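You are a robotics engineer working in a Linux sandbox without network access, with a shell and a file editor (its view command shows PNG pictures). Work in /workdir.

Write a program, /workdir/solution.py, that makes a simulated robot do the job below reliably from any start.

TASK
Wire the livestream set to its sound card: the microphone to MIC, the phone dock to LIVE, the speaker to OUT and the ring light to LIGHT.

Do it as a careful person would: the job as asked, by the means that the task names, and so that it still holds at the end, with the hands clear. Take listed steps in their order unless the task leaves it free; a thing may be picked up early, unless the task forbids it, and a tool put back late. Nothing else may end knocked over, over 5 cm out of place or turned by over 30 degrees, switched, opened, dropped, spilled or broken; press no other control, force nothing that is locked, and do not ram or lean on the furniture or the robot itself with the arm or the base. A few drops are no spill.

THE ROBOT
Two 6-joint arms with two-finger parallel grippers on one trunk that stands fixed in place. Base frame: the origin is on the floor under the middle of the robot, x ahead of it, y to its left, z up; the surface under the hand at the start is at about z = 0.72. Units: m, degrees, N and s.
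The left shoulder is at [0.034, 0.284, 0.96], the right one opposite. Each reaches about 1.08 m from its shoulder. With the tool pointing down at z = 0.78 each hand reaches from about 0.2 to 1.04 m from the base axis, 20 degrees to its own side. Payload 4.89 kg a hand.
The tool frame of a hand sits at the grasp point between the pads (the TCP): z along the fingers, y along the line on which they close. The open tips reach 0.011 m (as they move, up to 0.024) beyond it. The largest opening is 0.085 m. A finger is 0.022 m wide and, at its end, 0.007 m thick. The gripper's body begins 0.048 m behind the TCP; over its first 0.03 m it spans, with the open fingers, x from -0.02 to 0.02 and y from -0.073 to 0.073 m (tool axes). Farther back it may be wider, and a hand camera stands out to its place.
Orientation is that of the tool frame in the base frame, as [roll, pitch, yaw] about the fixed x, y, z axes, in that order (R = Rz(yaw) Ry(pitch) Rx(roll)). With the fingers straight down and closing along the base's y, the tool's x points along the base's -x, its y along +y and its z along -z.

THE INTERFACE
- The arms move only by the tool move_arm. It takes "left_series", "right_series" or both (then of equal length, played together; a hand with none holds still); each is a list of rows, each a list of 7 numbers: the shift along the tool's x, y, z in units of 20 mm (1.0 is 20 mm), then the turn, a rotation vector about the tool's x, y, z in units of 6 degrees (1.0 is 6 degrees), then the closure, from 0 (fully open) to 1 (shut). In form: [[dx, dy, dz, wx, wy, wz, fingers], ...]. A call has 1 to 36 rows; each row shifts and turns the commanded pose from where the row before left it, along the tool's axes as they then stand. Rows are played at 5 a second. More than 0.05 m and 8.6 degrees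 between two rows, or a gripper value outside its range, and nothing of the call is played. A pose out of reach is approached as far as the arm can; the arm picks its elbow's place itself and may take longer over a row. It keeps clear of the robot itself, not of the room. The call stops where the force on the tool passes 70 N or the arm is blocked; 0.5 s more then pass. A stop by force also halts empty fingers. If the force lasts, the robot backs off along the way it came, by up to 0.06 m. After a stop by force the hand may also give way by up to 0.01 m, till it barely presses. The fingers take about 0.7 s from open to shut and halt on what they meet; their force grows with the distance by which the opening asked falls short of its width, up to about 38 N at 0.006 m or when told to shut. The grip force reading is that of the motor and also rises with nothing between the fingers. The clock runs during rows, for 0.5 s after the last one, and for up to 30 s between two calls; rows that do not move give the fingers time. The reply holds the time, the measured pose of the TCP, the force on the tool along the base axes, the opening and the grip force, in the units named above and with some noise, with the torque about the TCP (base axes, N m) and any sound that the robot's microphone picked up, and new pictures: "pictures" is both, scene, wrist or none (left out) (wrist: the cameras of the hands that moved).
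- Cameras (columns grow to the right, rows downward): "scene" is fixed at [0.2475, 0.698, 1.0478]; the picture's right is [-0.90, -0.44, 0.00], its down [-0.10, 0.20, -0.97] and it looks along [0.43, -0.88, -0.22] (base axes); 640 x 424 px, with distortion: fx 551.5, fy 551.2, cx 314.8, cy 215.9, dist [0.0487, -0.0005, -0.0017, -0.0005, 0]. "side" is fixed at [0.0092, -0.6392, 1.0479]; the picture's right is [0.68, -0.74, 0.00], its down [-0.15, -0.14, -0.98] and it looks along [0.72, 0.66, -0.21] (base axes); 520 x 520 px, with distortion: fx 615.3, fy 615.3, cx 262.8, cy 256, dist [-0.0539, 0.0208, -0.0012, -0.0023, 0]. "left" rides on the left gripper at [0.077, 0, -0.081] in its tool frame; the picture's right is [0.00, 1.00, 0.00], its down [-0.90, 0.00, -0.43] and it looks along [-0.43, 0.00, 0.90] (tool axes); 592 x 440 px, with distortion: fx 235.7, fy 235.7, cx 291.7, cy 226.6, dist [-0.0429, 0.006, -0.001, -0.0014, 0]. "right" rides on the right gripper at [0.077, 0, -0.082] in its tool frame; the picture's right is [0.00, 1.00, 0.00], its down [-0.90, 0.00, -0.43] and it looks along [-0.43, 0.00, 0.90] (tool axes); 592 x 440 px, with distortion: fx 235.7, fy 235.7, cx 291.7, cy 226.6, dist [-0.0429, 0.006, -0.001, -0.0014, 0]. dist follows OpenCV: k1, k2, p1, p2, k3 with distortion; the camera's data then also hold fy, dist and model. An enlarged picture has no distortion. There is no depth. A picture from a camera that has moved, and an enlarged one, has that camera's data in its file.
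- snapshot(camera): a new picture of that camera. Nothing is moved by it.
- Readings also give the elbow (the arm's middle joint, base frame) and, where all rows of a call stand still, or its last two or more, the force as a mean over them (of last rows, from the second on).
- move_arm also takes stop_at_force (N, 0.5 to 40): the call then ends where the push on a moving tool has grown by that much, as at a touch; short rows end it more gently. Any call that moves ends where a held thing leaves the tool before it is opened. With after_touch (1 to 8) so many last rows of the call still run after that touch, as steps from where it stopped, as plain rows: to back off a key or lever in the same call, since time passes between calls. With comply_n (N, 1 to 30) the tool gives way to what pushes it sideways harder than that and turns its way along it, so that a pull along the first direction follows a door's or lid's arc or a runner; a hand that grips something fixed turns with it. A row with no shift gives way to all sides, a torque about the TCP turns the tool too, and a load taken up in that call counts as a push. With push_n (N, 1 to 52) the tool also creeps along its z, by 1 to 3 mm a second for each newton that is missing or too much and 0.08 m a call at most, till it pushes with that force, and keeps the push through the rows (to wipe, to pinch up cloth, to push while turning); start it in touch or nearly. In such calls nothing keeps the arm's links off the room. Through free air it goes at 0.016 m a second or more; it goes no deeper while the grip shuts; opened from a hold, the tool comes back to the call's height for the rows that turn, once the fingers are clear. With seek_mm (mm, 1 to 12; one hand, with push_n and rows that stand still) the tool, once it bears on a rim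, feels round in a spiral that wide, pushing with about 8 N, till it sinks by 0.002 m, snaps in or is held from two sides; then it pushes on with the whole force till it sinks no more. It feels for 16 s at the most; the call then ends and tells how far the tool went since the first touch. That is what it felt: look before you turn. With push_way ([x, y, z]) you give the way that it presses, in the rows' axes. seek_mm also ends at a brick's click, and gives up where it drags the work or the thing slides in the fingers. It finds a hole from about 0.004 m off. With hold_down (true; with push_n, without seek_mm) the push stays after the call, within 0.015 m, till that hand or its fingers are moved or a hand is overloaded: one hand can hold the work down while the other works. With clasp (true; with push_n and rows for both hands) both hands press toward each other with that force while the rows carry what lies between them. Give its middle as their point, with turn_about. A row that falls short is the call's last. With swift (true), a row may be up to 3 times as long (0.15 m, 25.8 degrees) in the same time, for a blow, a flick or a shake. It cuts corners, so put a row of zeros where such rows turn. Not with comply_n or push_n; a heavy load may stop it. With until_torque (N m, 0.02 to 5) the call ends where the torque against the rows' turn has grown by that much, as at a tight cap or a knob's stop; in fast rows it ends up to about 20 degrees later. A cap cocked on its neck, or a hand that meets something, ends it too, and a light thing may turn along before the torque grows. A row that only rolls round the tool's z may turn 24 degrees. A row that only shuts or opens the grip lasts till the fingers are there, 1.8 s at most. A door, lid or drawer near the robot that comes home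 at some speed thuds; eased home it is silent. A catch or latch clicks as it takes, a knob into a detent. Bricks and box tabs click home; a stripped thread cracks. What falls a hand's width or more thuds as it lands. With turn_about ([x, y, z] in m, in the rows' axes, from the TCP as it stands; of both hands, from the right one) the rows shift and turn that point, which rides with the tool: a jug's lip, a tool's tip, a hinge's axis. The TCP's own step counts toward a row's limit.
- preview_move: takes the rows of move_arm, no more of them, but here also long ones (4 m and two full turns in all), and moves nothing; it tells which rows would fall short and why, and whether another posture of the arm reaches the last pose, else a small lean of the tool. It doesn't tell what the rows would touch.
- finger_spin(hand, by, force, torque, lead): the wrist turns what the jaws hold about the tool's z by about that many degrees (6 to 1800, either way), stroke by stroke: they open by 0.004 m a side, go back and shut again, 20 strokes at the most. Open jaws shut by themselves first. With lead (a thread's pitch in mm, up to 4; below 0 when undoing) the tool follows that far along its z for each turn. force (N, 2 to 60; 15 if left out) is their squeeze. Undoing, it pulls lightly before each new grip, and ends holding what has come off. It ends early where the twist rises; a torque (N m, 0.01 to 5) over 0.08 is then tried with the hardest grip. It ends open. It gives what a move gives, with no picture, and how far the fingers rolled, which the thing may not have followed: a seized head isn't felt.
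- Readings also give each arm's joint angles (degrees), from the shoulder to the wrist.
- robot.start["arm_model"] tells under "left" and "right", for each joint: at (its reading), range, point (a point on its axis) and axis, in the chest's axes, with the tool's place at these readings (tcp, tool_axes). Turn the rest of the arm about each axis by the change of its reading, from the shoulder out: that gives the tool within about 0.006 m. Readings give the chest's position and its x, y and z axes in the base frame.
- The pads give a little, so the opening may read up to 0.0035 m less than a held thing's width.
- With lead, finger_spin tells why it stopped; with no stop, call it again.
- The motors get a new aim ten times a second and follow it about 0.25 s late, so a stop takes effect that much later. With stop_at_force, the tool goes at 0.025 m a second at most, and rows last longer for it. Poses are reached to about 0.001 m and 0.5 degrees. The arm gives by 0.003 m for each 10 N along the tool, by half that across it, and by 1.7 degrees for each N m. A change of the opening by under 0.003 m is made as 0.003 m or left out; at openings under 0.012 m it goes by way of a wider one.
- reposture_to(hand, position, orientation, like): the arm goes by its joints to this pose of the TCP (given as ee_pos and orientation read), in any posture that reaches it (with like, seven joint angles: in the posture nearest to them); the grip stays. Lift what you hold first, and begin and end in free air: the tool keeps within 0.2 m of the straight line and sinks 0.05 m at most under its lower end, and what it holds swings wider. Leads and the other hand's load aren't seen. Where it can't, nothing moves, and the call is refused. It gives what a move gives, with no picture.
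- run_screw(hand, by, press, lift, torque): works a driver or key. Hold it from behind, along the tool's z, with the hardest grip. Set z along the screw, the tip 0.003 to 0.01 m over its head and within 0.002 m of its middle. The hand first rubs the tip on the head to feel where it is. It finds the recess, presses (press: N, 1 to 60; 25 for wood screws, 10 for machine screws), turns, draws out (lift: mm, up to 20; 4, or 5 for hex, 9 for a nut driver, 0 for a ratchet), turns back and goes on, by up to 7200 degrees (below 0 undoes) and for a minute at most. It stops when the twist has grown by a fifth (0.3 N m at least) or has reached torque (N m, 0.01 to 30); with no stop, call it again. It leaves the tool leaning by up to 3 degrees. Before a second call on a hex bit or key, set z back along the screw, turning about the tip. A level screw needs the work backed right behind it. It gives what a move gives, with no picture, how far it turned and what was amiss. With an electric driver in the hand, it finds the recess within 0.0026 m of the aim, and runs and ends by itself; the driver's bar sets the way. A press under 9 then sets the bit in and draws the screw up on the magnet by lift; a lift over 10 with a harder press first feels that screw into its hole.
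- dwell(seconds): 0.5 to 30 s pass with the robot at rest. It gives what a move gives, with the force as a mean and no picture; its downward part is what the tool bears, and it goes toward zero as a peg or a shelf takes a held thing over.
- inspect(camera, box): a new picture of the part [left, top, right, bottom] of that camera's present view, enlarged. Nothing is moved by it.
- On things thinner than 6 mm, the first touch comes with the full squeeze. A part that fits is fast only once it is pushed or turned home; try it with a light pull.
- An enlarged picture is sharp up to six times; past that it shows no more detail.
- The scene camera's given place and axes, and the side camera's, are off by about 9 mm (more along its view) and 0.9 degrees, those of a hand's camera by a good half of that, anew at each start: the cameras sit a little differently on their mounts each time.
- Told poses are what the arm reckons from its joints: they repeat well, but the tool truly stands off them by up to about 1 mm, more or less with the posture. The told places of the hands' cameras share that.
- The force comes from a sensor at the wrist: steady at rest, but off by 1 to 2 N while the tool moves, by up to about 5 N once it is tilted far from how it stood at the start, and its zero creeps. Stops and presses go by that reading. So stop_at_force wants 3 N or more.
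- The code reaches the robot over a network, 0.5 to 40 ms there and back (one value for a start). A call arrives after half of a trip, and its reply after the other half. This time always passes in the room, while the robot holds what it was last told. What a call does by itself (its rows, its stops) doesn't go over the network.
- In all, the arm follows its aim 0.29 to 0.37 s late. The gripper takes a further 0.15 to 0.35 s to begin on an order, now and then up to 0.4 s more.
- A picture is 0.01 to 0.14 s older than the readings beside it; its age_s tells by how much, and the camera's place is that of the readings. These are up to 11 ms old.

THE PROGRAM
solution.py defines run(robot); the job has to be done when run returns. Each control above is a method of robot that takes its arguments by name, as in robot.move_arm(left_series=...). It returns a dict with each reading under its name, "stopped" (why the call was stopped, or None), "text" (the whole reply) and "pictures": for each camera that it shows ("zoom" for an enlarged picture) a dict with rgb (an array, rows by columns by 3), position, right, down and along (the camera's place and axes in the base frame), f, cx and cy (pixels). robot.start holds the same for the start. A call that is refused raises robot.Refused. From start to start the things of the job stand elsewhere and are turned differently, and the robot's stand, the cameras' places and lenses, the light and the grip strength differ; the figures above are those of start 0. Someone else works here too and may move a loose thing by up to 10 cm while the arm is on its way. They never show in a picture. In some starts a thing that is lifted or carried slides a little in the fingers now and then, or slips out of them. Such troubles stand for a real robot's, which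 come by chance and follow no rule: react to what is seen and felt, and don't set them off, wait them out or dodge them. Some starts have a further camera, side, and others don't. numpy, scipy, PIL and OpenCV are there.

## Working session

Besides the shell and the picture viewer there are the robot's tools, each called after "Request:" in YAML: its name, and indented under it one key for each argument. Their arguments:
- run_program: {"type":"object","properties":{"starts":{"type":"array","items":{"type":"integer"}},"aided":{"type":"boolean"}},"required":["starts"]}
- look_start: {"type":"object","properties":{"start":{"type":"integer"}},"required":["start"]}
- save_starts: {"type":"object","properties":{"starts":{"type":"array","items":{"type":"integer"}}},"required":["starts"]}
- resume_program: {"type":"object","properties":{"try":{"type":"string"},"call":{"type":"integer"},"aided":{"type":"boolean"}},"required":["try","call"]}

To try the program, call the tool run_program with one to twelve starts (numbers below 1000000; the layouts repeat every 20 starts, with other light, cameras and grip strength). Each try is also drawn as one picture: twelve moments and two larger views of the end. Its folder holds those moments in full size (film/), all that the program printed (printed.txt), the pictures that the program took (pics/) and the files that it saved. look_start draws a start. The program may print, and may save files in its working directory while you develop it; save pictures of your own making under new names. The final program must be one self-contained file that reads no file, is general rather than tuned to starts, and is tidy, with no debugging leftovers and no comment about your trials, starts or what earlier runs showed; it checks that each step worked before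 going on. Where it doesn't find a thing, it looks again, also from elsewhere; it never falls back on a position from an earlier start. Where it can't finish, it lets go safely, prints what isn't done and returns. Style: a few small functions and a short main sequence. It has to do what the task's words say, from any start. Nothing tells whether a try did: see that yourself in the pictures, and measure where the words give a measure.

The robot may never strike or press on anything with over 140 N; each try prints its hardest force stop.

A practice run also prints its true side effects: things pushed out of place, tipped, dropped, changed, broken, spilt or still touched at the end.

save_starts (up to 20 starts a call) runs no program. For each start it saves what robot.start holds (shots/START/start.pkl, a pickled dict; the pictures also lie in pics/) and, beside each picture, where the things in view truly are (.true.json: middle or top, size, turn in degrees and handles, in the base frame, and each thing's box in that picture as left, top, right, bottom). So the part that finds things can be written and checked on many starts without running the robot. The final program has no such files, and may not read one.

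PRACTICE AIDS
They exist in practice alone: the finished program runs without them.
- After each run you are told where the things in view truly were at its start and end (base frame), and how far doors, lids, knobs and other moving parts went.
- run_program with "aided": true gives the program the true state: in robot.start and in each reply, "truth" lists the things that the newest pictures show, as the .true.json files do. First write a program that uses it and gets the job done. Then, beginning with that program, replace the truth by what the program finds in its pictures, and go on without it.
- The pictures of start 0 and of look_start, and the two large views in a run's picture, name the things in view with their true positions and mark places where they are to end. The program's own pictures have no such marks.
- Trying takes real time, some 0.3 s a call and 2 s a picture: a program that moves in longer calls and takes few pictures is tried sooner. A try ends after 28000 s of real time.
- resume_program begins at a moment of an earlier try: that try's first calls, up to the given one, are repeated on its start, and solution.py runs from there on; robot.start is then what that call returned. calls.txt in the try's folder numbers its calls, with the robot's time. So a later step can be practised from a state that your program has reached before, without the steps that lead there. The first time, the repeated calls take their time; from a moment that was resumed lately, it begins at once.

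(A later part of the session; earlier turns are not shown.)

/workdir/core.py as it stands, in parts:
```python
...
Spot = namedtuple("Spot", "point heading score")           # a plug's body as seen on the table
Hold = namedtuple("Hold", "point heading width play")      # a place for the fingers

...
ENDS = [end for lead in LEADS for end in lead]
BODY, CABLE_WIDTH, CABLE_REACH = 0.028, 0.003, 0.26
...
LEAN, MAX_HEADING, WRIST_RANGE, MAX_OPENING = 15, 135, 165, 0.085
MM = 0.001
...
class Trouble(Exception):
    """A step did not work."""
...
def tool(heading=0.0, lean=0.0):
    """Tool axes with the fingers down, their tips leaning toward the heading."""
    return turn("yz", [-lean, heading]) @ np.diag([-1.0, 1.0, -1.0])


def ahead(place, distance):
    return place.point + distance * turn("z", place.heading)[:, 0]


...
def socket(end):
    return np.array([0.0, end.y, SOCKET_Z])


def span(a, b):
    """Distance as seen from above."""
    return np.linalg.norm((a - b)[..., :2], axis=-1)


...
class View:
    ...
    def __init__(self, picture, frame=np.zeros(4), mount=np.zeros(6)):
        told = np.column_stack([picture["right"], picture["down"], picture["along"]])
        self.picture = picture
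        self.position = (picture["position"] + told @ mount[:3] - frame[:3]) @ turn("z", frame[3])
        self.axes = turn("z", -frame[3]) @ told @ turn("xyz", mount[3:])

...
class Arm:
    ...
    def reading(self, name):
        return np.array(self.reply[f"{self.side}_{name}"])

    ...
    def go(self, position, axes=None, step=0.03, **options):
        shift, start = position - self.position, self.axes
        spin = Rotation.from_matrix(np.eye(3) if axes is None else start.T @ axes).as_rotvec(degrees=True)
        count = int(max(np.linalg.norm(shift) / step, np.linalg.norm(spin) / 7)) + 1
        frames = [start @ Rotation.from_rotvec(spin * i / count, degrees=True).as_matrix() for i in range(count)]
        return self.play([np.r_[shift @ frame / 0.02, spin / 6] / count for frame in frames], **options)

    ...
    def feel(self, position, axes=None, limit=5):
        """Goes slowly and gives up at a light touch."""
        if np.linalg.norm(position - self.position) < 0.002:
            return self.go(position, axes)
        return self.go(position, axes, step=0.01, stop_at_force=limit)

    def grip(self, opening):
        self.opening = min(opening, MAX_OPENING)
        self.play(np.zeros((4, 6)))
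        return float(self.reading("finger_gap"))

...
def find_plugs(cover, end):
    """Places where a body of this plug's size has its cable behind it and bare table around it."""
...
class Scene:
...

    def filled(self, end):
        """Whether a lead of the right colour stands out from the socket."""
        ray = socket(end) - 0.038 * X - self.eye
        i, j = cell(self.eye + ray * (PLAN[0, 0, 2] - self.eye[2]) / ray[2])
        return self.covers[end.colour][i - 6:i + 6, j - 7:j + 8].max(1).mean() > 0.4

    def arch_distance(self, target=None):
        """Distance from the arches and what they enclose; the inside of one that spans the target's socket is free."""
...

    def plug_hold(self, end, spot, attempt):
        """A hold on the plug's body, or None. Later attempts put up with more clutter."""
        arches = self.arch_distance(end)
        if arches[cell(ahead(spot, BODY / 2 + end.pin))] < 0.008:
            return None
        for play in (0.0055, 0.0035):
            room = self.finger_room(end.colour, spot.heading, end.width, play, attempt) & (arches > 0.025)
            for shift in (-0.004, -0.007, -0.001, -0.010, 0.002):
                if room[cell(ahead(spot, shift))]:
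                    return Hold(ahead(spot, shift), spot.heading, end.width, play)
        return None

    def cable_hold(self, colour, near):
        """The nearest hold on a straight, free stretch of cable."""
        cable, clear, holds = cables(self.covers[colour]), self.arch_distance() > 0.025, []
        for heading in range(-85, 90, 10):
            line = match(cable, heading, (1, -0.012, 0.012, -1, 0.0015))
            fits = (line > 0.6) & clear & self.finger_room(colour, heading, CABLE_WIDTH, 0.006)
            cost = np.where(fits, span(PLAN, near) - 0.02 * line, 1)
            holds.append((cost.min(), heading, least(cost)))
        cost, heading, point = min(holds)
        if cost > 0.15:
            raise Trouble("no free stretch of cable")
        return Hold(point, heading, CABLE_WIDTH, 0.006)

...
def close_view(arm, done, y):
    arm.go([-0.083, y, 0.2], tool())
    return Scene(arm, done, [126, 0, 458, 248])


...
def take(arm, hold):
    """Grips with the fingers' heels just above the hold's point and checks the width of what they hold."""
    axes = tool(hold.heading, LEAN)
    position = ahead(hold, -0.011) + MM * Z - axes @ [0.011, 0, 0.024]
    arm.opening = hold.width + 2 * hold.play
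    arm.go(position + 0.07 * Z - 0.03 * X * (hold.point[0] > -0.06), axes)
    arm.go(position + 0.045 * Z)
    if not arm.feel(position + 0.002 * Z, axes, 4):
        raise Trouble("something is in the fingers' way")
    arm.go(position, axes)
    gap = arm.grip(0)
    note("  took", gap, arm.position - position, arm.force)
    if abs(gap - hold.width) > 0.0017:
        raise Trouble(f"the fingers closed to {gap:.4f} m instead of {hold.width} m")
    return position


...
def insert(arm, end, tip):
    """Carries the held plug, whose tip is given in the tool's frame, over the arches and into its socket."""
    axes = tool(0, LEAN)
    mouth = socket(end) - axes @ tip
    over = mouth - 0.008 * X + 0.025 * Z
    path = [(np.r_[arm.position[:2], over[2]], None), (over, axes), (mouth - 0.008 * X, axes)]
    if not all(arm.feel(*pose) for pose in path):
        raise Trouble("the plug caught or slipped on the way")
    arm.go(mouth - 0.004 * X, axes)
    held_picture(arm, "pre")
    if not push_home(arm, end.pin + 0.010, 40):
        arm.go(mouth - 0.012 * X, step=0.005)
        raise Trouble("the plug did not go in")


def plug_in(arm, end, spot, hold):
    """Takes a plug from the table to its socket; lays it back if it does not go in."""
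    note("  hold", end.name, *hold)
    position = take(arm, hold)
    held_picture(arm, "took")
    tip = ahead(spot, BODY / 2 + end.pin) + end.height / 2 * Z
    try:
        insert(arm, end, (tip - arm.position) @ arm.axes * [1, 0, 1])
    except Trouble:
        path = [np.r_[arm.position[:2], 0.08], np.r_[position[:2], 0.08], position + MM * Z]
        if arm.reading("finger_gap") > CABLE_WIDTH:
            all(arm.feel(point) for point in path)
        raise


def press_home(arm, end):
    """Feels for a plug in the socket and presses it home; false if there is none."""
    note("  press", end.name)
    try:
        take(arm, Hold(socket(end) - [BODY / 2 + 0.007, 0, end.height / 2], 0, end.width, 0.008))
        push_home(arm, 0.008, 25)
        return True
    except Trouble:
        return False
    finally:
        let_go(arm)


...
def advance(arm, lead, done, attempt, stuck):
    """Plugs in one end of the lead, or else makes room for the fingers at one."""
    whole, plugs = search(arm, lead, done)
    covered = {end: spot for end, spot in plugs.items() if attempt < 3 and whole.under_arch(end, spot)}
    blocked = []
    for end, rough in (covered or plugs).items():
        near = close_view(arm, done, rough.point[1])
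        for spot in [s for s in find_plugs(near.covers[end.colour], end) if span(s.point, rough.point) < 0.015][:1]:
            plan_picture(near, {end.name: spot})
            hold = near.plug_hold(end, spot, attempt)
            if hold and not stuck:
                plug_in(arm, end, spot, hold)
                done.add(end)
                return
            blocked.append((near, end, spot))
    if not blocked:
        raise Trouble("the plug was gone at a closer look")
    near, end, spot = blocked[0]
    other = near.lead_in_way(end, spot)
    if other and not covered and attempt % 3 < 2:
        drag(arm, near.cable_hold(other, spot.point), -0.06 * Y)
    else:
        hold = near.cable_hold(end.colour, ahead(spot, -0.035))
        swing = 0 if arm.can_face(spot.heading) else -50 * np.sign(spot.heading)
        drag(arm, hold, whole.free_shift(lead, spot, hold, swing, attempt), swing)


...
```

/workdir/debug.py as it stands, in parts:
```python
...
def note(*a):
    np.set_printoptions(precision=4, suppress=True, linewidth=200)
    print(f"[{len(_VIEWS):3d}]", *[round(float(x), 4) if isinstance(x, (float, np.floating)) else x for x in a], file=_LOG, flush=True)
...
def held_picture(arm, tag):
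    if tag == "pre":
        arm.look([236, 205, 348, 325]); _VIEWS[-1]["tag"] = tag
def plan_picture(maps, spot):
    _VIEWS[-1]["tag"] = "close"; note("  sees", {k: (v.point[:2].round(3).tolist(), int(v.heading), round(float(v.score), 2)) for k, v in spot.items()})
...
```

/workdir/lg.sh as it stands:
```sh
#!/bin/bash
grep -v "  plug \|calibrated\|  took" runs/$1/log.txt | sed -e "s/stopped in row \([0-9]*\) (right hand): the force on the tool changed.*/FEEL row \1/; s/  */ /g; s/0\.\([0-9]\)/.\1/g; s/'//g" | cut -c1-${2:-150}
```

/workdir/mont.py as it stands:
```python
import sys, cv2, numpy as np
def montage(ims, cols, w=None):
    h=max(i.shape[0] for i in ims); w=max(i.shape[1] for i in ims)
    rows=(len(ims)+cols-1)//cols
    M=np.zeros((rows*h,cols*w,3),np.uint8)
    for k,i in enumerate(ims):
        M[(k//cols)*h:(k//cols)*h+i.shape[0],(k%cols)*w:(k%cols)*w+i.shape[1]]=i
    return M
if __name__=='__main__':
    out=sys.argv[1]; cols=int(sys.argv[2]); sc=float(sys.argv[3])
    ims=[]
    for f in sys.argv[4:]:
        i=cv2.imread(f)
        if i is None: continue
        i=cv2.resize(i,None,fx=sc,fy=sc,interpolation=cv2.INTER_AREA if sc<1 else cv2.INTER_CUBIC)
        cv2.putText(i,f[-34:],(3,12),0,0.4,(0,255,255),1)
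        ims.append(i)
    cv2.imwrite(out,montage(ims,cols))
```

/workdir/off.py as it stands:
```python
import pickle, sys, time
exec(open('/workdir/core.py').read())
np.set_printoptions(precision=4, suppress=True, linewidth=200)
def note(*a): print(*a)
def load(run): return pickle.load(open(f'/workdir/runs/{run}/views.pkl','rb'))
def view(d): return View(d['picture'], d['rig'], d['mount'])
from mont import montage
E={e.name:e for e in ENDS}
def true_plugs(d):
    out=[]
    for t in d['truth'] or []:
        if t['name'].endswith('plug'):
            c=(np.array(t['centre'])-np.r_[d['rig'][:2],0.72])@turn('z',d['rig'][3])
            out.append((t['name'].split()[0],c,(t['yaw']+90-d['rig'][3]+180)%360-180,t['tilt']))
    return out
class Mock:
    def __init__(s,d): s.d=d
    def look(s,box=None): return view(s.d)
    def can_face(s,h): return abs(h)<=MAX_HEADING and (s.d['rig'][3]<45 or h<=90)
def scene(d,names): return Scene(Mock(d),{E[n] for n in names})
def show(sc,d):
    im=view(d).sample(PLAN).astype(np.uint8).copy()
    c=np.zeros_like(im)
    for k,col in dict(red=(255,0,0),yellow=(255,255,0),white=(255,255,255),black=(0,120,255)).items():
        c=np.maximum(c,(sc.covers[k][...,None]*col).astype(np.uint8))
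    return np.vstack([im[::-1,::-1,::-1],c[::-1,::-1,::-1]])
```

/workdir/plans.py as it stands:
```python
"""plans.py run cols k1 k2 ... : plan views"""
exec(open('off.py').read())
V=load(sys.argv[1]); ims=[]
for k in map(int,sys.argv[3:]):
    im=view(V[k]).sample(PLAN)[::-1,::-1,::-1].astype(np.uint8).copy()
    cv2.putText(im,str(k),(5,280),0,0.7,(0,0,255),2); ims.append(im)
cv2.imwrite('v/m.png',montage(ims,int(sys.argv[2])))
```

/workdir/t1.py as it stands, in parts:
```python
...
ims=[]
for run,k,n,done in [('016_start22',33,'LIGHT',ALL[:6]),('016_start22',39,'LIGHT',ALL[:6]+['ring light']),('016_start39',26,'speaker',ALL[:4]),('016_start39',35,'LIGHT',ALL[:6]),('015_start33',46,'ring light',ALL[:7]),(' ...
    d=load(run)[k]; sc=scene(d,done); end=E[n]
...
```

View /workdir/v/m1.png

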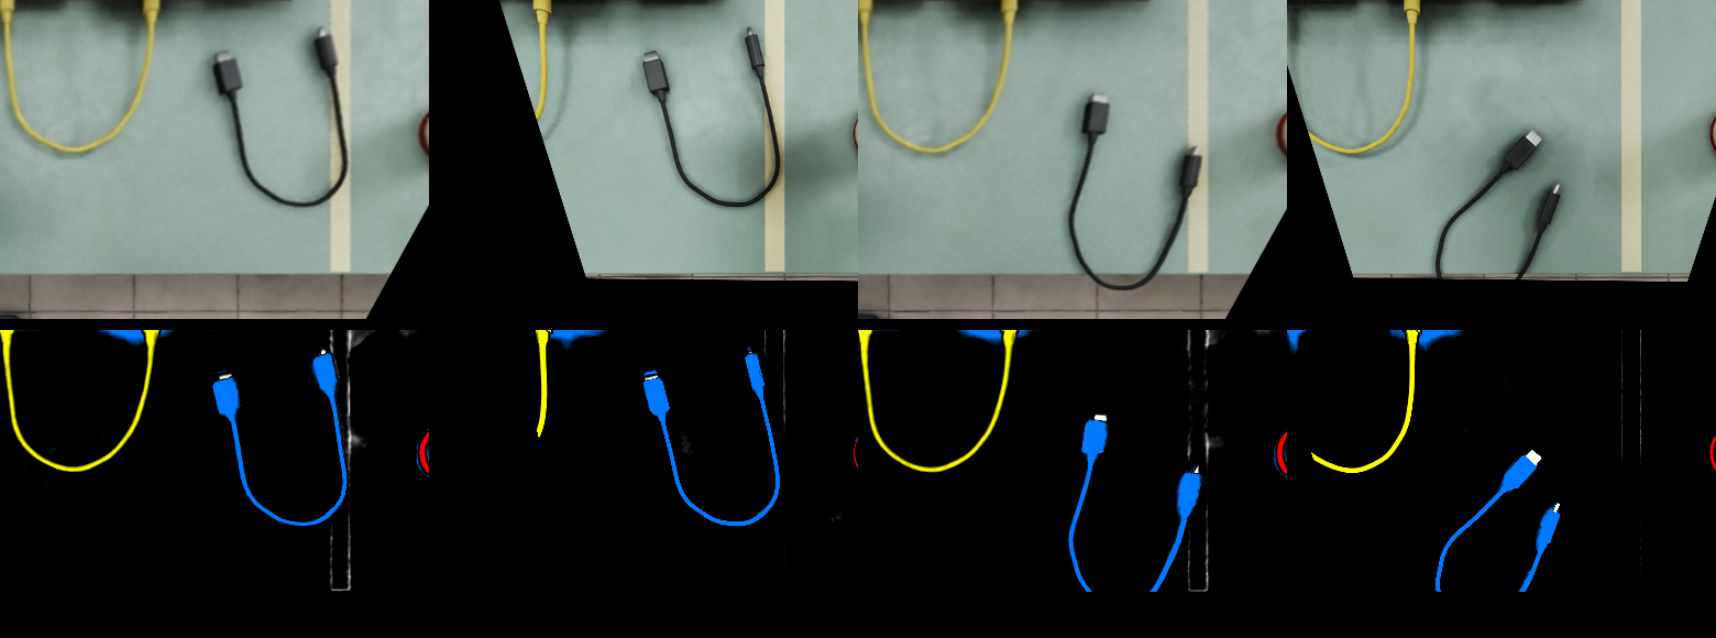

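View /workdir/v/m2.png

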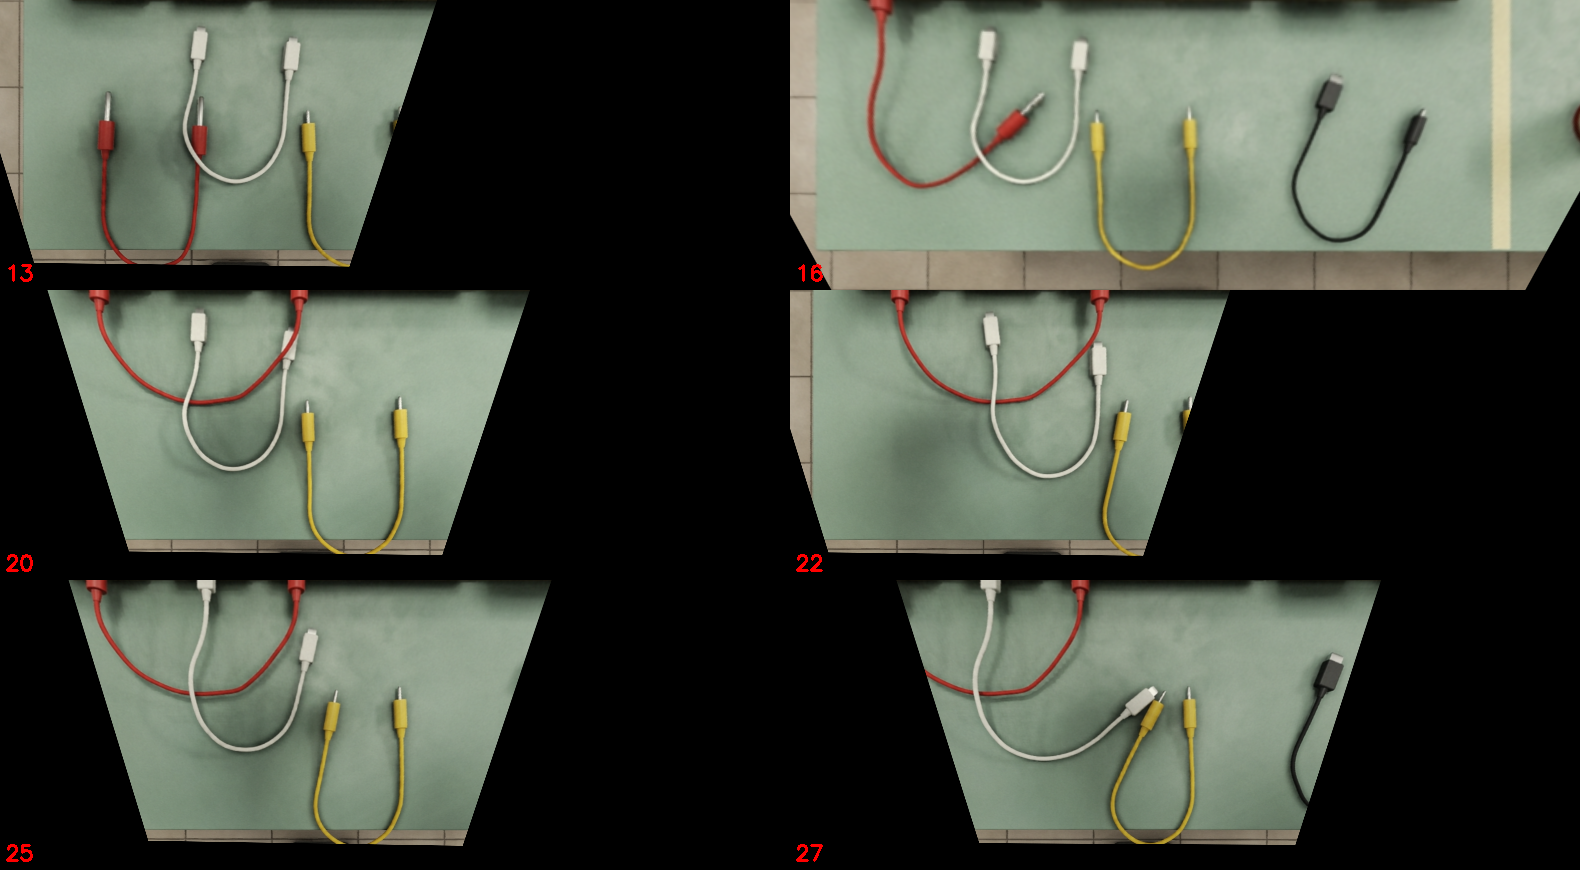

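```bash
cd /workdir && python3 - <<'E'
s=open('core.py').read()
def rep(a,b):
    global s
    assert s.count(a)==1,(s.count(a),a)
    s=s.replace(a,b)
rep('''    def filled(self, end):''','''    def confirm(self, lead, guess, rough):
        """The end and spot of a plug that was seen roughly here, or None. Its size overrules the guess."""
        found = [(end, spot) for end in lead if end not in self.done
                 for spot in find_plugs(self.covers[end.colour], end) if span(spot.point, rough.point) < 0.015]
        return max(found, default=None, key=lambda plug: (plug[1].score, plug[0] == guess))

    def filled(self, end):''')
rep('''    for end, rough in (covered or plugs).items():
        near = close_view(arm, done, rough.point[1])
        for spot in [s for s in find_plugs(near.covers[end.colour], end) if span(s.point, rough.point) < 0.015][:1]:
            plan_picture(near, {end.name: spot})
            hold = near.plug_hold(end, spot, attempt)
            if hold and not stuck:
                plug_in(arm, end, spot, hold)
                done.add(end)
                return
            blocked.append((near, end, spot))
''','''    for guess, rough in (covered or plugs).items():
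        near = close_view(arm, done, rough.point[1])
        plug = near.confirm(lead, guess, rough)
        if plug:
            end, spot = plug
            plan_picture(near, {end.name: spot})
            hold = near.plug_hold(end, spot, attempt)
            if hold and not stuck:
                plug_in(arm, end, spot, hold)
                done.add(end)
                return
            blocked.append((near, end, spot))
''')
open('core.py','w').write(s)
E
cat > t3.py <<'E'
# black plug identity in all close views with truth
exec(open('off.py').read())
import glob,os
ALL=[e.name for e in ENDS]
for run in sorted(glob.glob('runs/01[4567]_*')):
    V=load(os.path.basename(run)); n=0
    for k,d in enumerate(V):
        if d['tag']!='close': continue
        bl=[(c,h) for nm,c,h,t in true_plugs(d) if nm=='black']
        if len(bl)<2: continue
        for i,(c,h) in enumerate(bl):
            if c[2]<0.012 and abs(c[1]-d['position'][1])<0.012 and n<3:
                sc=scene(d,[]); n+=1
                r=[max([s.score for s in find_plugs(sc.covers['black'],E[e]) if span(s.point,c)<0.015],default=0) for e in ALL[6:]]
                print(run[5:],k,ALL[6+i],np.round(r,2),'OK' if np.argmax(r)==i else 'WRONG')
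E
python3 t3.py | awk '{print}' | column -c 200
```

```text
bash: column: command not found
```

```bash
cd /workdir && python3 t3.py | sed 's/_start/:/; s/ring light/ring/' | paste - - -
```

```text
014:25 43 ring [0.72 0.92] OK	014:25 45 ring [0.73 0.91] OK	014:26 65 ring [0.75 0.94] OK
014:29 50 ring [0.72 0.91] OK	014:31 104 LIGHT [0.57 0.8 ] WRONG	014:31 106 LIGHT [0.93 0.72] OK
014:33 45 ring [0.69 0.9 ] OK	014:35 43 ring [0.74 0.93] OK	015:21 31 LIGHT [0.83 0.57] OK
015:21 34 ring [0.74 0.92] OK	015:26 59 LIGHT [0.9  0.59] OK	015:26 62 ring [0.75 0.94] OK
015:28 50 LIGHT [0.87 0.75] OK	015:28 53 ring [0.71 0.9 ] OK	015:31 33 LIGHT [0.84 0.58] OK
015:31 34 ring [0.72 0.93] OK	015:31 37 ring [0.7  0.87] OK	015:33 43 LIGHT [0.89 0.62] OK
015:33 46 ring [0.7  0.92] OK	015:33 48 ring [0.71 0.89] OK	015:38 35 ring [0.68 0.88] OK
015:38 39 LIGHT [0.77 0.72] OK	015:38 41 LIGHT [0.88 0.69] OK	016:22 33 LIGHT [0.78 0.58] OK
016:22 34 ring [0.69 0.89] OK	016:22 37 LIGHT [0.78 0.57] OK	016:23 32 LIGHT [0.88 0.74] OK
016:23 35 ring [0.73 0.92] OK	016:24 31 LIGHT [0.87 0.56] OK	016:24 34 ring [0.72 0.91] OK
016:39 35 LIGHT [0.86 0.65] OK	016:39 37 LIGHT [0.86 0.58] OK	016:39 40 ring [0.71 0.92] OK
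016:46 36 LIGHT [0.9 0.6] OK	016:46 39 ring [0.73 0.91] OK	016:48 35 LIGHT [0.85 0.81] OK
016:48 38 ring [0.7  0.88] OK	017:20 33 ring [0.7  0.89] OK	017:20 35 ring [0.69 0.88] OK
017:20 37 ring [0.68 0.87] OK	017:27 35 LIGHT [0.87 0.68] OK	017:27 38 ring [0.75 0.93] OK
017:30 33 LIGHT [0.91 0.59] OK	017:30 36 ring [0.75 0.93] OK	017:32 27 LIGHT [0.87 0.62] OK
017:32 33 LIGHT [0.86 0.59] OK	017:32 36 ring [0.73 0.91] OK	017:34 33 LIGHT [0.86 0.6 ] OK
017:34 36 ring [0.74 0.92] OK	017:36 41 LIGHT [0.92 0.71] OK	017:36 43 LIGHT [0.94 0.68] OK
017:36 46 ring [0.73 0.93] OK	017:37 31 LIGHT [0.87 0.77] OK	017:37 34 ring [0.73 0.92] OK
017:42 33 LIGHT [0.88 0.7 ] OK	017:42 36 ring [0.75 0.93] OK	
```

```bash
cd /workdir && python3 - <<'E'
s=open('core.py').read()
def rep(a,b):
    global s
    assert s.count(a)==1,(s.count(a),a)
    s=s.replace(a,b)
rep('''Hold = namedtuple("Hold", "point heading width play")      # a place for the fingers''',
    '''Hold = namedtuple("Hold", "point heading widths play")     # a place for the fingers, and what they may find''')
rep('''    def plug_hold(self, end, spot, attempt):
        """A hold on the plug's body, or None. Later attempts put up with more clutter."""
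        arches = self.arch_distance(end)
''','''    def plug_hold(self, lead, end, spot, attempt):
        """A hold on the plug's body, or None. Later attempts put up with more clutter."""
        arches, widths = self.arch_distance(end), [other.width for other in lead if other not in self.done]
''')
rep("spot.heading, end.width, play, attempt) &","spot.heading, max(widths), play, attempt) &")
rep("return Hold(ahead(spot, shift), spot.heading, end.width, play)","return Hold(ahead(spot, shift), spot.heading, widths, play)")
rep("return Hold(point, heading, CABLE_WIDTH, 0.006)","return Hold(point, heading, [CABLE_WIDTH], 0.006)")
rep("arm.opening = hold.width + 2 * hold.play","arm.opening = max(hold.widths) + 2 * hold.play")
rep('''    if abs(gap - hold.width) > 0.0017:
        raise Trouble(f"the fingers closed to {gap:.4f} m instead of {hold.width} m")
''','''    if all(abs(gap - width) > 0.0017 for width in hold.widths):
        raise Trouble(f"the fingers missed and closed to {gap:.4f} m")
''')
rep('''def plug_in(arm, end, spot, hold):
    """Takes a plug from the table to its socket; lays it back if it does not go in."""
    note("  hold", end.name, *hold)
    position = take(arm, hold)
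    held_picture(arm, "took")
''','''def plug_in(arm, lead, guess, spot, hold):
    """Takes a plug to the socket that its width fits, and returns that end; lays it back if it does not go in."""
    note("  hold", guess.name, *hold)
    position = take(arm, hold)
    end = min(lead, key=lambda other: (abs(other.width - arm.reading("finger_gap")), other != guess))
''')
rep('''            all(arm.feel(point) for point in path)
        raise
''','''            all(arm.feel(point) for point in path)
        raise
    return end
''')
rep("0, end.width, 0.008))","0, [end.width], 0.008))")
rep("hold = near.plug_hold(end, spot, attempt)","hold = near.plug_hold(lead, end, spot, attempt)")
rep('''                plug_in(arm, end, spot, hold)
                done.add(end)
''','''                done.add(plug_in(arm, lead, end, spot, hold))
''')
open('core.py','w').write(s)
E
cat > faults.py <<'E'


# ---- injected faults
_insert = insert; _COUNT = {}
_FAULTS = {"MIC": "high", "microphone": "drop", "dock": "side", "LIVE": "drop", "speaker": "short", "OUT": "side", "LIGHT": "high", "ring light": "drop"}
def insert(arm, end, tip):
    _COUNT[end] = _COUNT.get(end, 0) + 1
    kind = _FAULTS[end.name] if _COUNT[end] == 1 else None
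    if kind: note("  FAULT", kind)
    if kind == "drop":
        arm.feel(np.r_[arm.position[:2], 0.06]); arm.feel((arm.position + socket(end) + [-0.04, 0, 0.025]) / 2)
        arm.grip(0.03); raise Trouble("dropped on purpose")
    shift = {"high": [0, 0, 0.004], "side": [0, 0.004, 0], "short": [0.005, 0, 0], None: [0, 0, 0]}[kind]
    return _insert(arm, end, tip + np.array(shift) @ tool(0, LEAN))
E
cat core.py faults.py debug.py > solution.py && python3 -c "import solution"; rm -f log.txt
```

```text
(no output)
```

Request:
run_program:
  starts: [40,43,45,49]
  aided: true

```text
start 40: the program ran to its end; ended at 930 s after 653 calls; force stops 0; side effects: none; picture: runs/018_start40/film.png
truly, at the start (base frame, m): red lead middle [0.495, 0.179, 0.723]; red plug middle [0.592, 0.228, 0.727], turned -88.0 degrees; red plug middle [0.595, 0.137, 0.727], turned -88.0 degrees; white lead middle [0.562, 0.047, 0.723]; white plug middle [0.643, 0.103, 0.725], turned -83.0 degrees; white plug middle [0.654, 0.011, 0.725], turned -83.0 degrees; yellow lead middle [0.588, -0.061, 0.723]; yellow plug middle [0.69, -0.071, 0.726], turned -122.0 degrees; yellow plug middle [0.641, -0.148, 0.726], turned -122.0 degrees; black lead middle [0.601, -0.312, 0.723]; black plug middle [0.676, -0.246, 0.725], turned -76.0 degrees; black plug middle [0.698, -0.335, 0.726], turned -76.0 degrees; shadow drum middle [0.62, -0.455, 0.759], turned -90.0 degrees; sweets tray leaflet middle [0.934, -0.45, 0.853], turned 90.0 degrees; electric candle middle [0.575, -0.54, 0.762], turned -90.0 degrees; green lantern roof middle [0.755, -0.555, 0.741], turned -90.0 degrees
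truly, at the end (base frame, m): red lead middle [0.656, 0.151, 0.745]; red plug middle [0.743, 0.24, 0.756], turned -90.0 degrees; red plug middle [0.743, 0.062, 0.756], turned -90.0 degrees; white lead middle [0.646, 0.084, 0.745]; white plug middle [0.731, 0.142, 0.756], turned -90.0 degrees; white plug middle [0.731, 0.026, 0.756], turned -90.0 degrees; yellow lead middle [0.647, -0.106, 0.743]; yellow plug middle [0.735, -0.046, 0.756], turned -90.0 degrees; yellow plug middle [0.735, -0.165, 0.756], turned -90.0 degrees; black lead middle [0.655, -0.171, 0.747]; black plug middle [0.732, -0.082, 0.756], turned -90.0 degrees; black plug middle [0.733, -0.262, 0.756], turned -90.0 degrees; shadow drum middle [0.62, -0.455, 0.759], turned -90.0 degrees; sweets tray leaflet middle [0.934, -0.45, 0.853], turned 90.0 degrees; green lantern roof middle [0.755, -0.555, 0.741], turned -90.0 degrees; electric candle middle [0.575, -0.54, 0.762], turned -90.0 degrees
red lead: the plug did not go in
red lead: dropped on purpose
white lead: the plug did not go in
white lead: dropped on purpose
yellow lead: the plug did not go in
black lead: the plug did not go in
black lead: dropped on purpose
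All four leads are plugged in.

start 43: the program ran to its end; ended at 844 s after 628 calls; force stops 0; side effects: none; picture: runs/018_start43/film.png
truly, at the start (base frame, m): red lead middle [0.409, -0.229, 0.719]; red plug middle [0.357, -0.133, 0.727], turned 3.0 degrees; red plug middle [0.449, -0.128, 0.727], turned 3.0 degrees; white lead middle [0.615, -0.098, 0.724]; white plug middle [0.601, -0.001, 0.725], turned -20.0 degrees; white plug middle [0.688, -0.032, 0.725], turned -20.0 degrees; yellow lead middle [0.684, -0.127, 0.723]; yellow plug middle [0.645, -0.033, 0.726], turned -4.0 degrees; yellow plug middle [0.737, -0.04, 0.726], turned -4.0 degrees; black lead middle [0.855, -0.129, 0.723]; black plug middle [0.813, -0.039, 0.725], turned -3.0 degrees; black plug middle [0.905, -0.043, 0.726], turned -3.0 degrees; phin leaflet middle [0.61, 0.235, 0.853], turned -180.0 degrees; red phin cup middle [0.735, 0.415, 0.75], turned -180.0 degrees; gold phin cup middle [0.455, 0.405, 0.75], turned -180.0 degrees; small coffee glass middle [0.83, 0.387, 0.759], turned -180.0 degrees
truly, at the end (base frame, m): red lead middle [0.449, -0.044, 0.745]; red plug middle [0.36, 0.043, 0.756], turned 0.0 degrees; red plug middle [0.538, 0.043, 0.756], turned 0.0 degrees; white lead middle [0.516, -0.054, 0.746]; white plug middle [0.458, 0.031, 0.756], turned 0.0 degrees; white plug middle [0.574, 0.031, 0.756], turned 0.0 degrees; yellow lead middle [0.706, -0.053, 0.743]; yellow plug middle [0.646, 0.035, 0.756], turned 0.0 degrees; yellow plug middle [0.765, 0.035, 0.756], turned 0.0 degrees; black lead middle [0.771, -0.045, 0.748]; black plug middle [0.682, 0.033, 0.756], turned 0.0 degrees; black plug middle [0.862, 0.033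, 0.756], turned 0.0 degrees; shadow drum middle [1.055, -0.08, 0.759], turned 0.0 degrees; sweets tray leaflet middle [1.05, 0.235, 0.853], turned -180.0 degrees; electric candle middle [1.14, -0.125, 0.762], turned 0.0 degrees; green lantern roof middle [1.155, 0.055, 0.741], turned 0.0 degrees
red lead: the plug did not go in
red lead: dropped on purpose
white lead: the plug did not go in
white lead: dropped on purpose
yellow lead: the plug did not go in
black lead: the plug did not go in
black lead: dropped on purpose
All four leads are plugged in.

start 45: the program ran to its end; ended at 1307 s after 870 calls; force stops 0; side effects: none; picture: runs/018_start45/film.png
truly, at the start (base frame, m): red lead middle [0.562, 0.256, 0.723]; red plug middle [0.671, 0.248, 0.727], turned -119.0 degrees; red plug middle [0.626, 0.168, 0.727], turned -119.0 degrees; white lead middle [0.507, 0.011, 0.722]; white plug middle [0.545, 0.093, 0.725], turned -62.0 degrees; white plug middle [0.622, 0.008, 0.725], turned -72.0 degrees; yellow lead middle [0.539, 0.014, 0.724]; yellow plug middle [0.647, 0.043, 0.726], turned -96.0 degrees; yellow plug middle [0.611, -0.04, 0.726], turned -91.0 degrees; black lead middle [0.618, -0.315, 0.723]; black plug middle [0.688, -0.244, 0.725], turned -73.0 degrees; black plug middle [0.716, -0.332, 0.726], turned -72.0 degrees; shadow drum middle [0.62, -0.455, 0.759], turned -90.0 degrees; sweets tray leaflet middle [0.934, -0.45, 0.853], turned 90.0 degrees; electric candle middle [0.575, -0.54, 0.762], turned -90.0 degrees; phin leaflet middle [0.934, -0.01, 0.853], turned 90.0 degrees
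truly, at the end (base frame, m): red lead middle [0.622, 0.232, 0.733]; red plug middle [0.743, 0.24, 0.756], turned 90.0 degrees; red plug middle [0.657, 0.221, 0.728], turned 95.0 degrees; white lead middle [0.647, 0.085, 0.741]; white plug middle [0.731, 0.142, 0.756], turned -90.0 degrees; white plug middle [0.731, 0.026, 0.756], turned -90.0 degrees; yellow lead middle [0.647, -0.11, 0.743]; yellow plug middle [0.735, -0.046, 0.756], turned -90.0 degrees; yellow plug middle [0.735, -0.165, 0.756], turned -90.0 degrees; black lead middle [0.655, -0.171, 0.747]; black plug middle [0.732, -0.082, 0.756], turned -90.0 degrees; black plug middle [0.733, -0.262, 0.756], turned -90.0 degrees; phin leaflet middle [0.934, -0.01, 0.853], turned 90.0 degrees
red lead: the plug did not go in
red lead: dropped on purpose
red lead: the lead caught while it was dragged
red lead: something is in the fingers' way
red lead: the plug did not go in
red lead: the fingers missed and closed to 0.0032 m
red lead: the plug was gone at a closer look
red lead: the plug was gone at a closer look
red lead: the plug was gone at a closer look
red lead: the plug was gone at a closer look
white lead: the plug did not go in
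white lead: dropped on purpose
white lead: the lead caught while it was dragged
yellow lead: the plug did not go in
black lead: the plug did not go in
black lead: dropped on purpose
red lead: the plug was gone at a closer look
red lead: the plug was gone at a closer look
red lead: the plug was gone at a closer look
red lead: the plug was gone at a closer look
red lead: the plug was gone at a closer look
red lead: the plug was gone at a closer look
red lead: the plug was gone at a closer look
red lead: the plug was gone at a closer look
red lead: the plug was gone at a closer look
red lead: the plug was gone at a closer look
red lead: the plug was gone at a closer look
red lead: the plug was gone at a closer look
red lead: the plug was gone at a closer look
red lead: the plug was gone at a closer look
red lead: the plug was gone at a closer look
red lead: the plug was gone at a closer look
red lead: the plug was gone at a closer look
red lead: the plug was gone at a closer look
red lead: the plug was gone at a closer look
red lead: the plug was gone at a closer look
red lead: the plug was gone at a closer look
red lead: the plug was gone at a closer look
red lead: the plug was gone at a closer look
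red lead: the plug was gone at a closer look
Not plugged in: MIC

start 49: the program ran to its end; ended at 846 s after 629 calls; force stops 0; side effects: none; picture: runs/018_start49/film.png
truly, at the start (base frame, m): red lead middle [0.374, -0.193, 0.723]; red plug middle [0.356, -0.086, 0.727], turned -15.0 degrees; red plug middle [0.444, -0.11, 0.727], turned -15.0 degrees; white lead middle [0.685, -0.166, 0.724]; white plug middle [0.605, -0.109, 0.725], turned 26.0 degrees; white plug middle [0.688, -0.067, 0.725], turned 26.0 degrees; yellow lead middle [0.681, -0.098, 0.723]; yellow plug middle [0.622, -0.015, 0.726], turned 9.0 degrees; yellow plug middle [0.713, -0.002, 0.726], turned 9.0 degrees; black lead middle [0.844, -0.114, 0.723]; black plug middle [0.805, -0.022, 0.725], turned -5.0 degrees; black plug middle [0.896, -0.029, 0.726], turned -4.0 degrees; phin leaflet middle [0.61, 0.234, 0.853], turned -180.0 degrees; gold phin cup middle [0.455, 0.405, 0.75], turned -180.0 degrees
truly, at the end (base frame, m): red lead middle [0.449, -0.044, 0.745]; red plug middle [0.36, 0.043, 0.756], turned 0.0 degrees; red plug middle [0.538, 0.043, 0.756], turned 0.0 degrees; white lead middle [0.516, -0.054, 0.745]; white plug middle [0.458, 0.031, 0.756], turned 0.0 degrees; white plug middle [0.574, 0.031, 0.756], turned 0.0 degrees; yellow lead middle [0.706, -0.053, 0.743]; yellow plug middle [0.646, 0.035, 0.756], turned 0.0 degrees; yellow plug middle [0.765, 0.035, 0.756], turned 0.0 degrees; black lead middle [0.771, -0.045, 0.747]; black plug middle [0.682, 0.032, 0.756], turned 0.0 degrees; black plug middle [0.862, 0.033, 0.756], turned 0.0 degrees; shadow drum middle [1.055, -0.08, 0.759], turned 0.0 degrees; sweets tray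 leaflet middle [1.05, 0.234, 0.853], turned -180.0 degrees; electric candle middle [1.14, -0.125, 0.762], turned 0.0 degrees; green lantern roof middle [1.155, 0.055, 0.741], turned 0.0 degrees
red lead: the plug did not go in
red lead: dropped on purpose
white lead: dropped on purpose
white lead: the plug did not go in
yellow lead: the plug did not go in
black lead: the plug did not go in
black lead: dropped on purpose
All four leads are plugged in.
```

```bash
cd /workdir && ./lg.sh 018_start45 130 | head -42; ./lg.sh 018_start40 130 | grep -A1 "FAULT" | grep push
```

```text
[ 14] sees {MIC: ([-.128, .185], -30, .96)}
[ 14] hold MIC [-.1315 .187 0. ] -30 [.015, .015] .0055
[ 14] FAULT high
[ 15] push FAIL peak 35 -6:29 -4:31 -3:34 4:26 5:30 8:29
[ 15] stop in call 72 FEEL row 6
[ 15] TROUBLE the plug did not go in
[ 17] sees {MIC: ([-.156, .203], 5, .85)}
[ 18] sees {microphone: ([-.104, .255], 45, .94)}
[ 18] hold microphone [-.1068 .2522 0. ] 45 [.015, .015] .0055
[ 18] FAULT drop
[ 18] stop in call 92 FEEL row 6
[ 18] TROUBLE dropped on purpose
[ 20] sees {MIC: ([-.108, .245], 25, .84)}
[ 21] sees {microphone: ([-.066, .266], 45, .75)}
[ 21] hold microphone [-.0667 .2653 0. ] 45 [.015, .015] .0055
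[ 22] push SNAP peak 18 -9:13 -6:15 -4:15 -1:15 1:16 3:18!
[ 24] sees {MIC: ([-.079, .242], -40, .81)}
[ 24] drag [-.106 .263 0. ] -35 by [-.069 0. 0. ] 0
[ 24] stop in call 144 FEEL row 2
[ 24] TROUBLE the lead caught while it was dragged
[ 26] sees {MIC: ([-.068, .237], -45, .83)}
[ 26] drag [-.099 .283 0. ] 85 by [-.077 0. 0. ] 0
[ 28] sees {MIC: ([-.117, .239], -90, .85)}
[ 28] hold MIC [-.117 .243 0. ] -90 [.015] .0055
[ 28] stop in call 170 FEEL row 5
[ 28] TROUBLE something is in the fingers way
[ 30] sees {MIC: ([-.119, .241], -100, .86)}
[ 30] hold MIC [-.1183 .2449 0. ] -100 [.015] .0055
[ 31] push FAIL peak 24 -2:9 1:10 3:11 4:16 5:19 6:19
[ 31] stop in call 213 FEEL row 6
[ 31] TROUBLE the plug did not go in
[ 33] sees {MIC: ([-.138, .241], -50, .51)}
[ 33] hold MIC [-.1406 .2441 0. ] -50 [.015] .0055
[ 33] TROUBLE the fingers missed and closed to .0032 m
[ 35] TROUBLE the plug was gone at a closer look
[ 37] TROUBLE the plug was gone at a closer look
[ 39] TROUBLE the plug was gone at a closer look
[ 41] TROUBLE the plug was gone at a closer look
[ 43] sees {dock: ([-.231, .135], 60, .9)}
[ 43] hold dock [-.233 .1315 0. ] 60 [.014, .014] .0055
[ 43] FAULT side
[ 44] push FAIL peak 41 -7:11 -7:17 -7:23 -6:31 -6:36 -5:41
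[ 15] push FAIL peak 31 -11:25 -8:24 -6:25 -4:28 -3:30 8:9
[ 28] push FAIL peak 39 -4:37 -2:37 -1:39 2:39 4:39 9:33
[ 39] push SNAP peak 18 -1:3 -0:6 1:9 4:9 6:11! 6:18
[ 42] push FAIL peak 29 -5:29 -3:28 0:26 3:24 6:23 8:23
[ 48] push FAIL peak 39 -5:38 -2:38 -0:38 2:39 5:37 8:34
```

```bash
cd /workdir && python3 plans.py 018_start45 3 13 16 19 23 25 27 29 32 34 && cp v/m.png v/m1.png; python3 - <<'E'
import cv2
im=cv2.imread('/workdir/v/m1.png'); h,w=im.shape[:2]
import numpy as np
t=[im[r*290:(r+1)*290, c*790:c*790+380] for r in range(3) for c in range(3)]
cv2.imwrite('/workdir/v/m1.png',cv2.resize(np.vstack([np.hstack(t[i:i+3]) for i in (0,3,6)]),None,fx=1.3,fy=1.3))
E
```

```text
(no output)
```

View /workdir/v/m1.png

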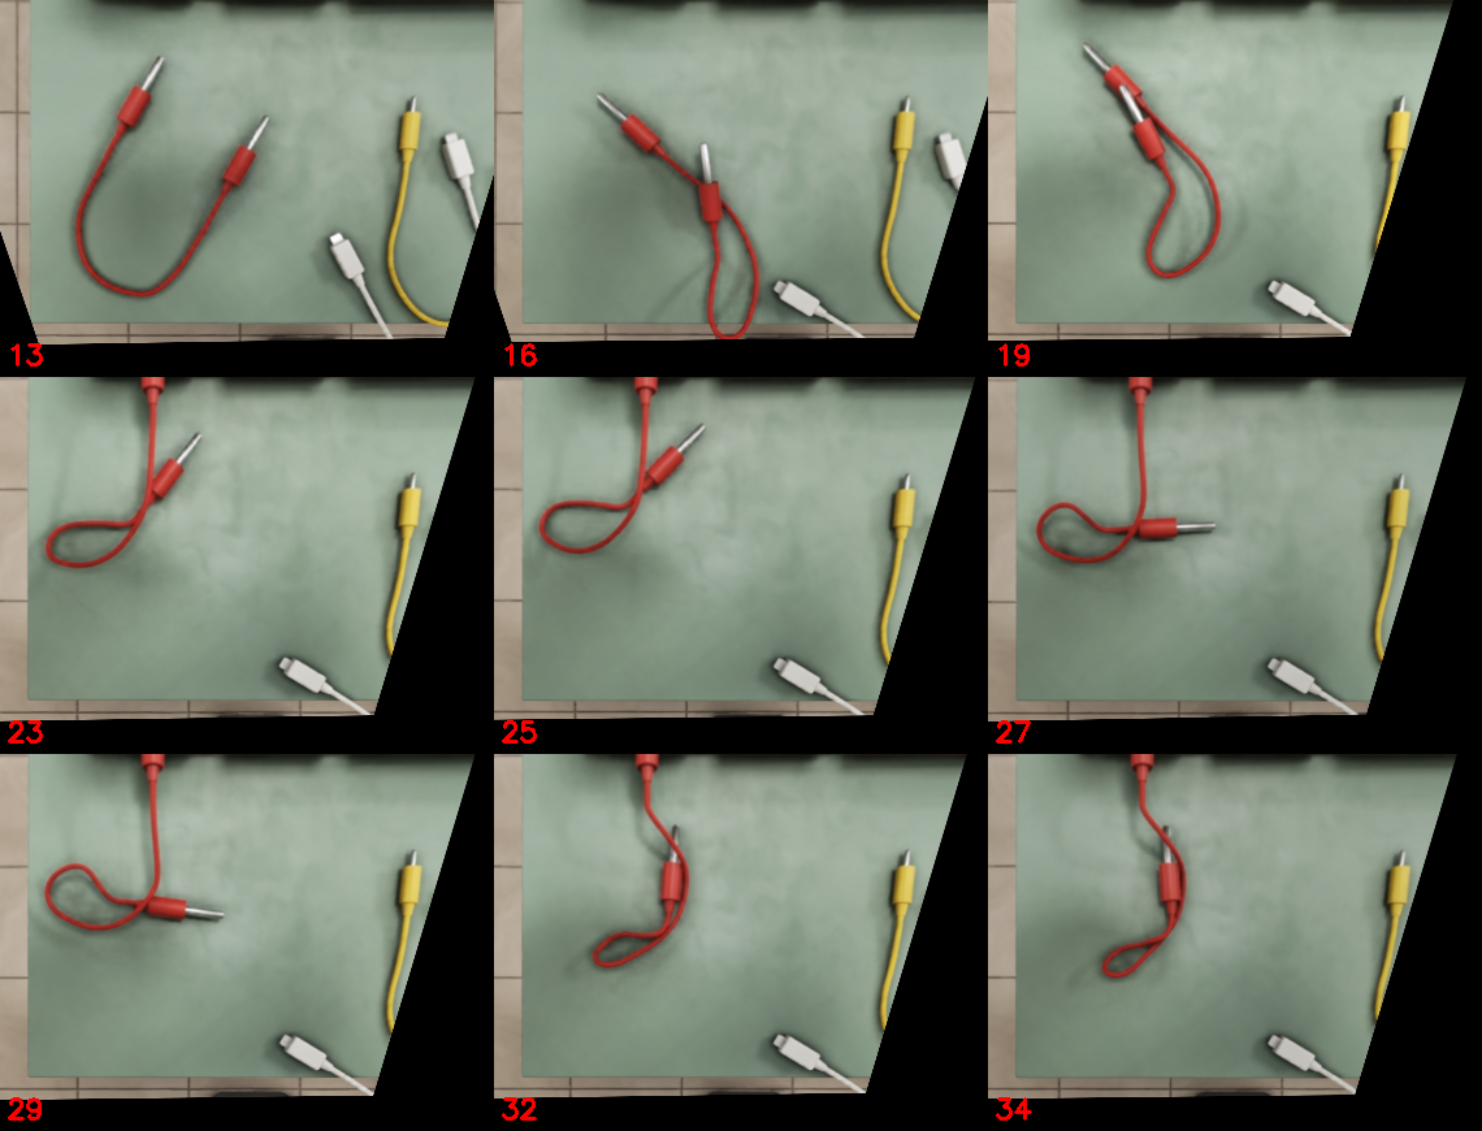

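```bash
cd /workdir && python3 - <<'E'
s=open('core.py').read()
def rep(a,b):
    global s
    assert s.count(a)==1,(s.count(a),a)
    s=s.replace(a,b)
rep("arm.go(mouth - 0.012 * X, step=0.005)","arm.go(mouth - 0.02 * X, step=0.005)")
rep("and returns that end; lays it back if it does not go in.","and returns that end; sets it down if it does not go in.")
rep('''        path = [np.r_[arm.position[:2], 0.08], np.r_[position[:2], 0.08], position + MM * Z]
        if arm.reading("finger_gap") > CABLE_WIDTH:
            all(arm.feel(point) for point in path)
        raise
''','''        if arm.reading("finger_gap") > CABLE_WIDTH:
            arm.feel(np.r_[arm.position[:2], position[2] + 0.002], limit=3)
        raise
''')
rep('''            blocked.append((near, end, spot))
''','''            blocked.append((near, end, spot))
        elif stuck:
            blocked.append((near, guess, rough))
''')
open('core.py','w').write(s)
E
cat core.py faults.py debug.py > solution.py && python3 -c "import solution"; rm -f log.txt
```

```text
(no output)
```

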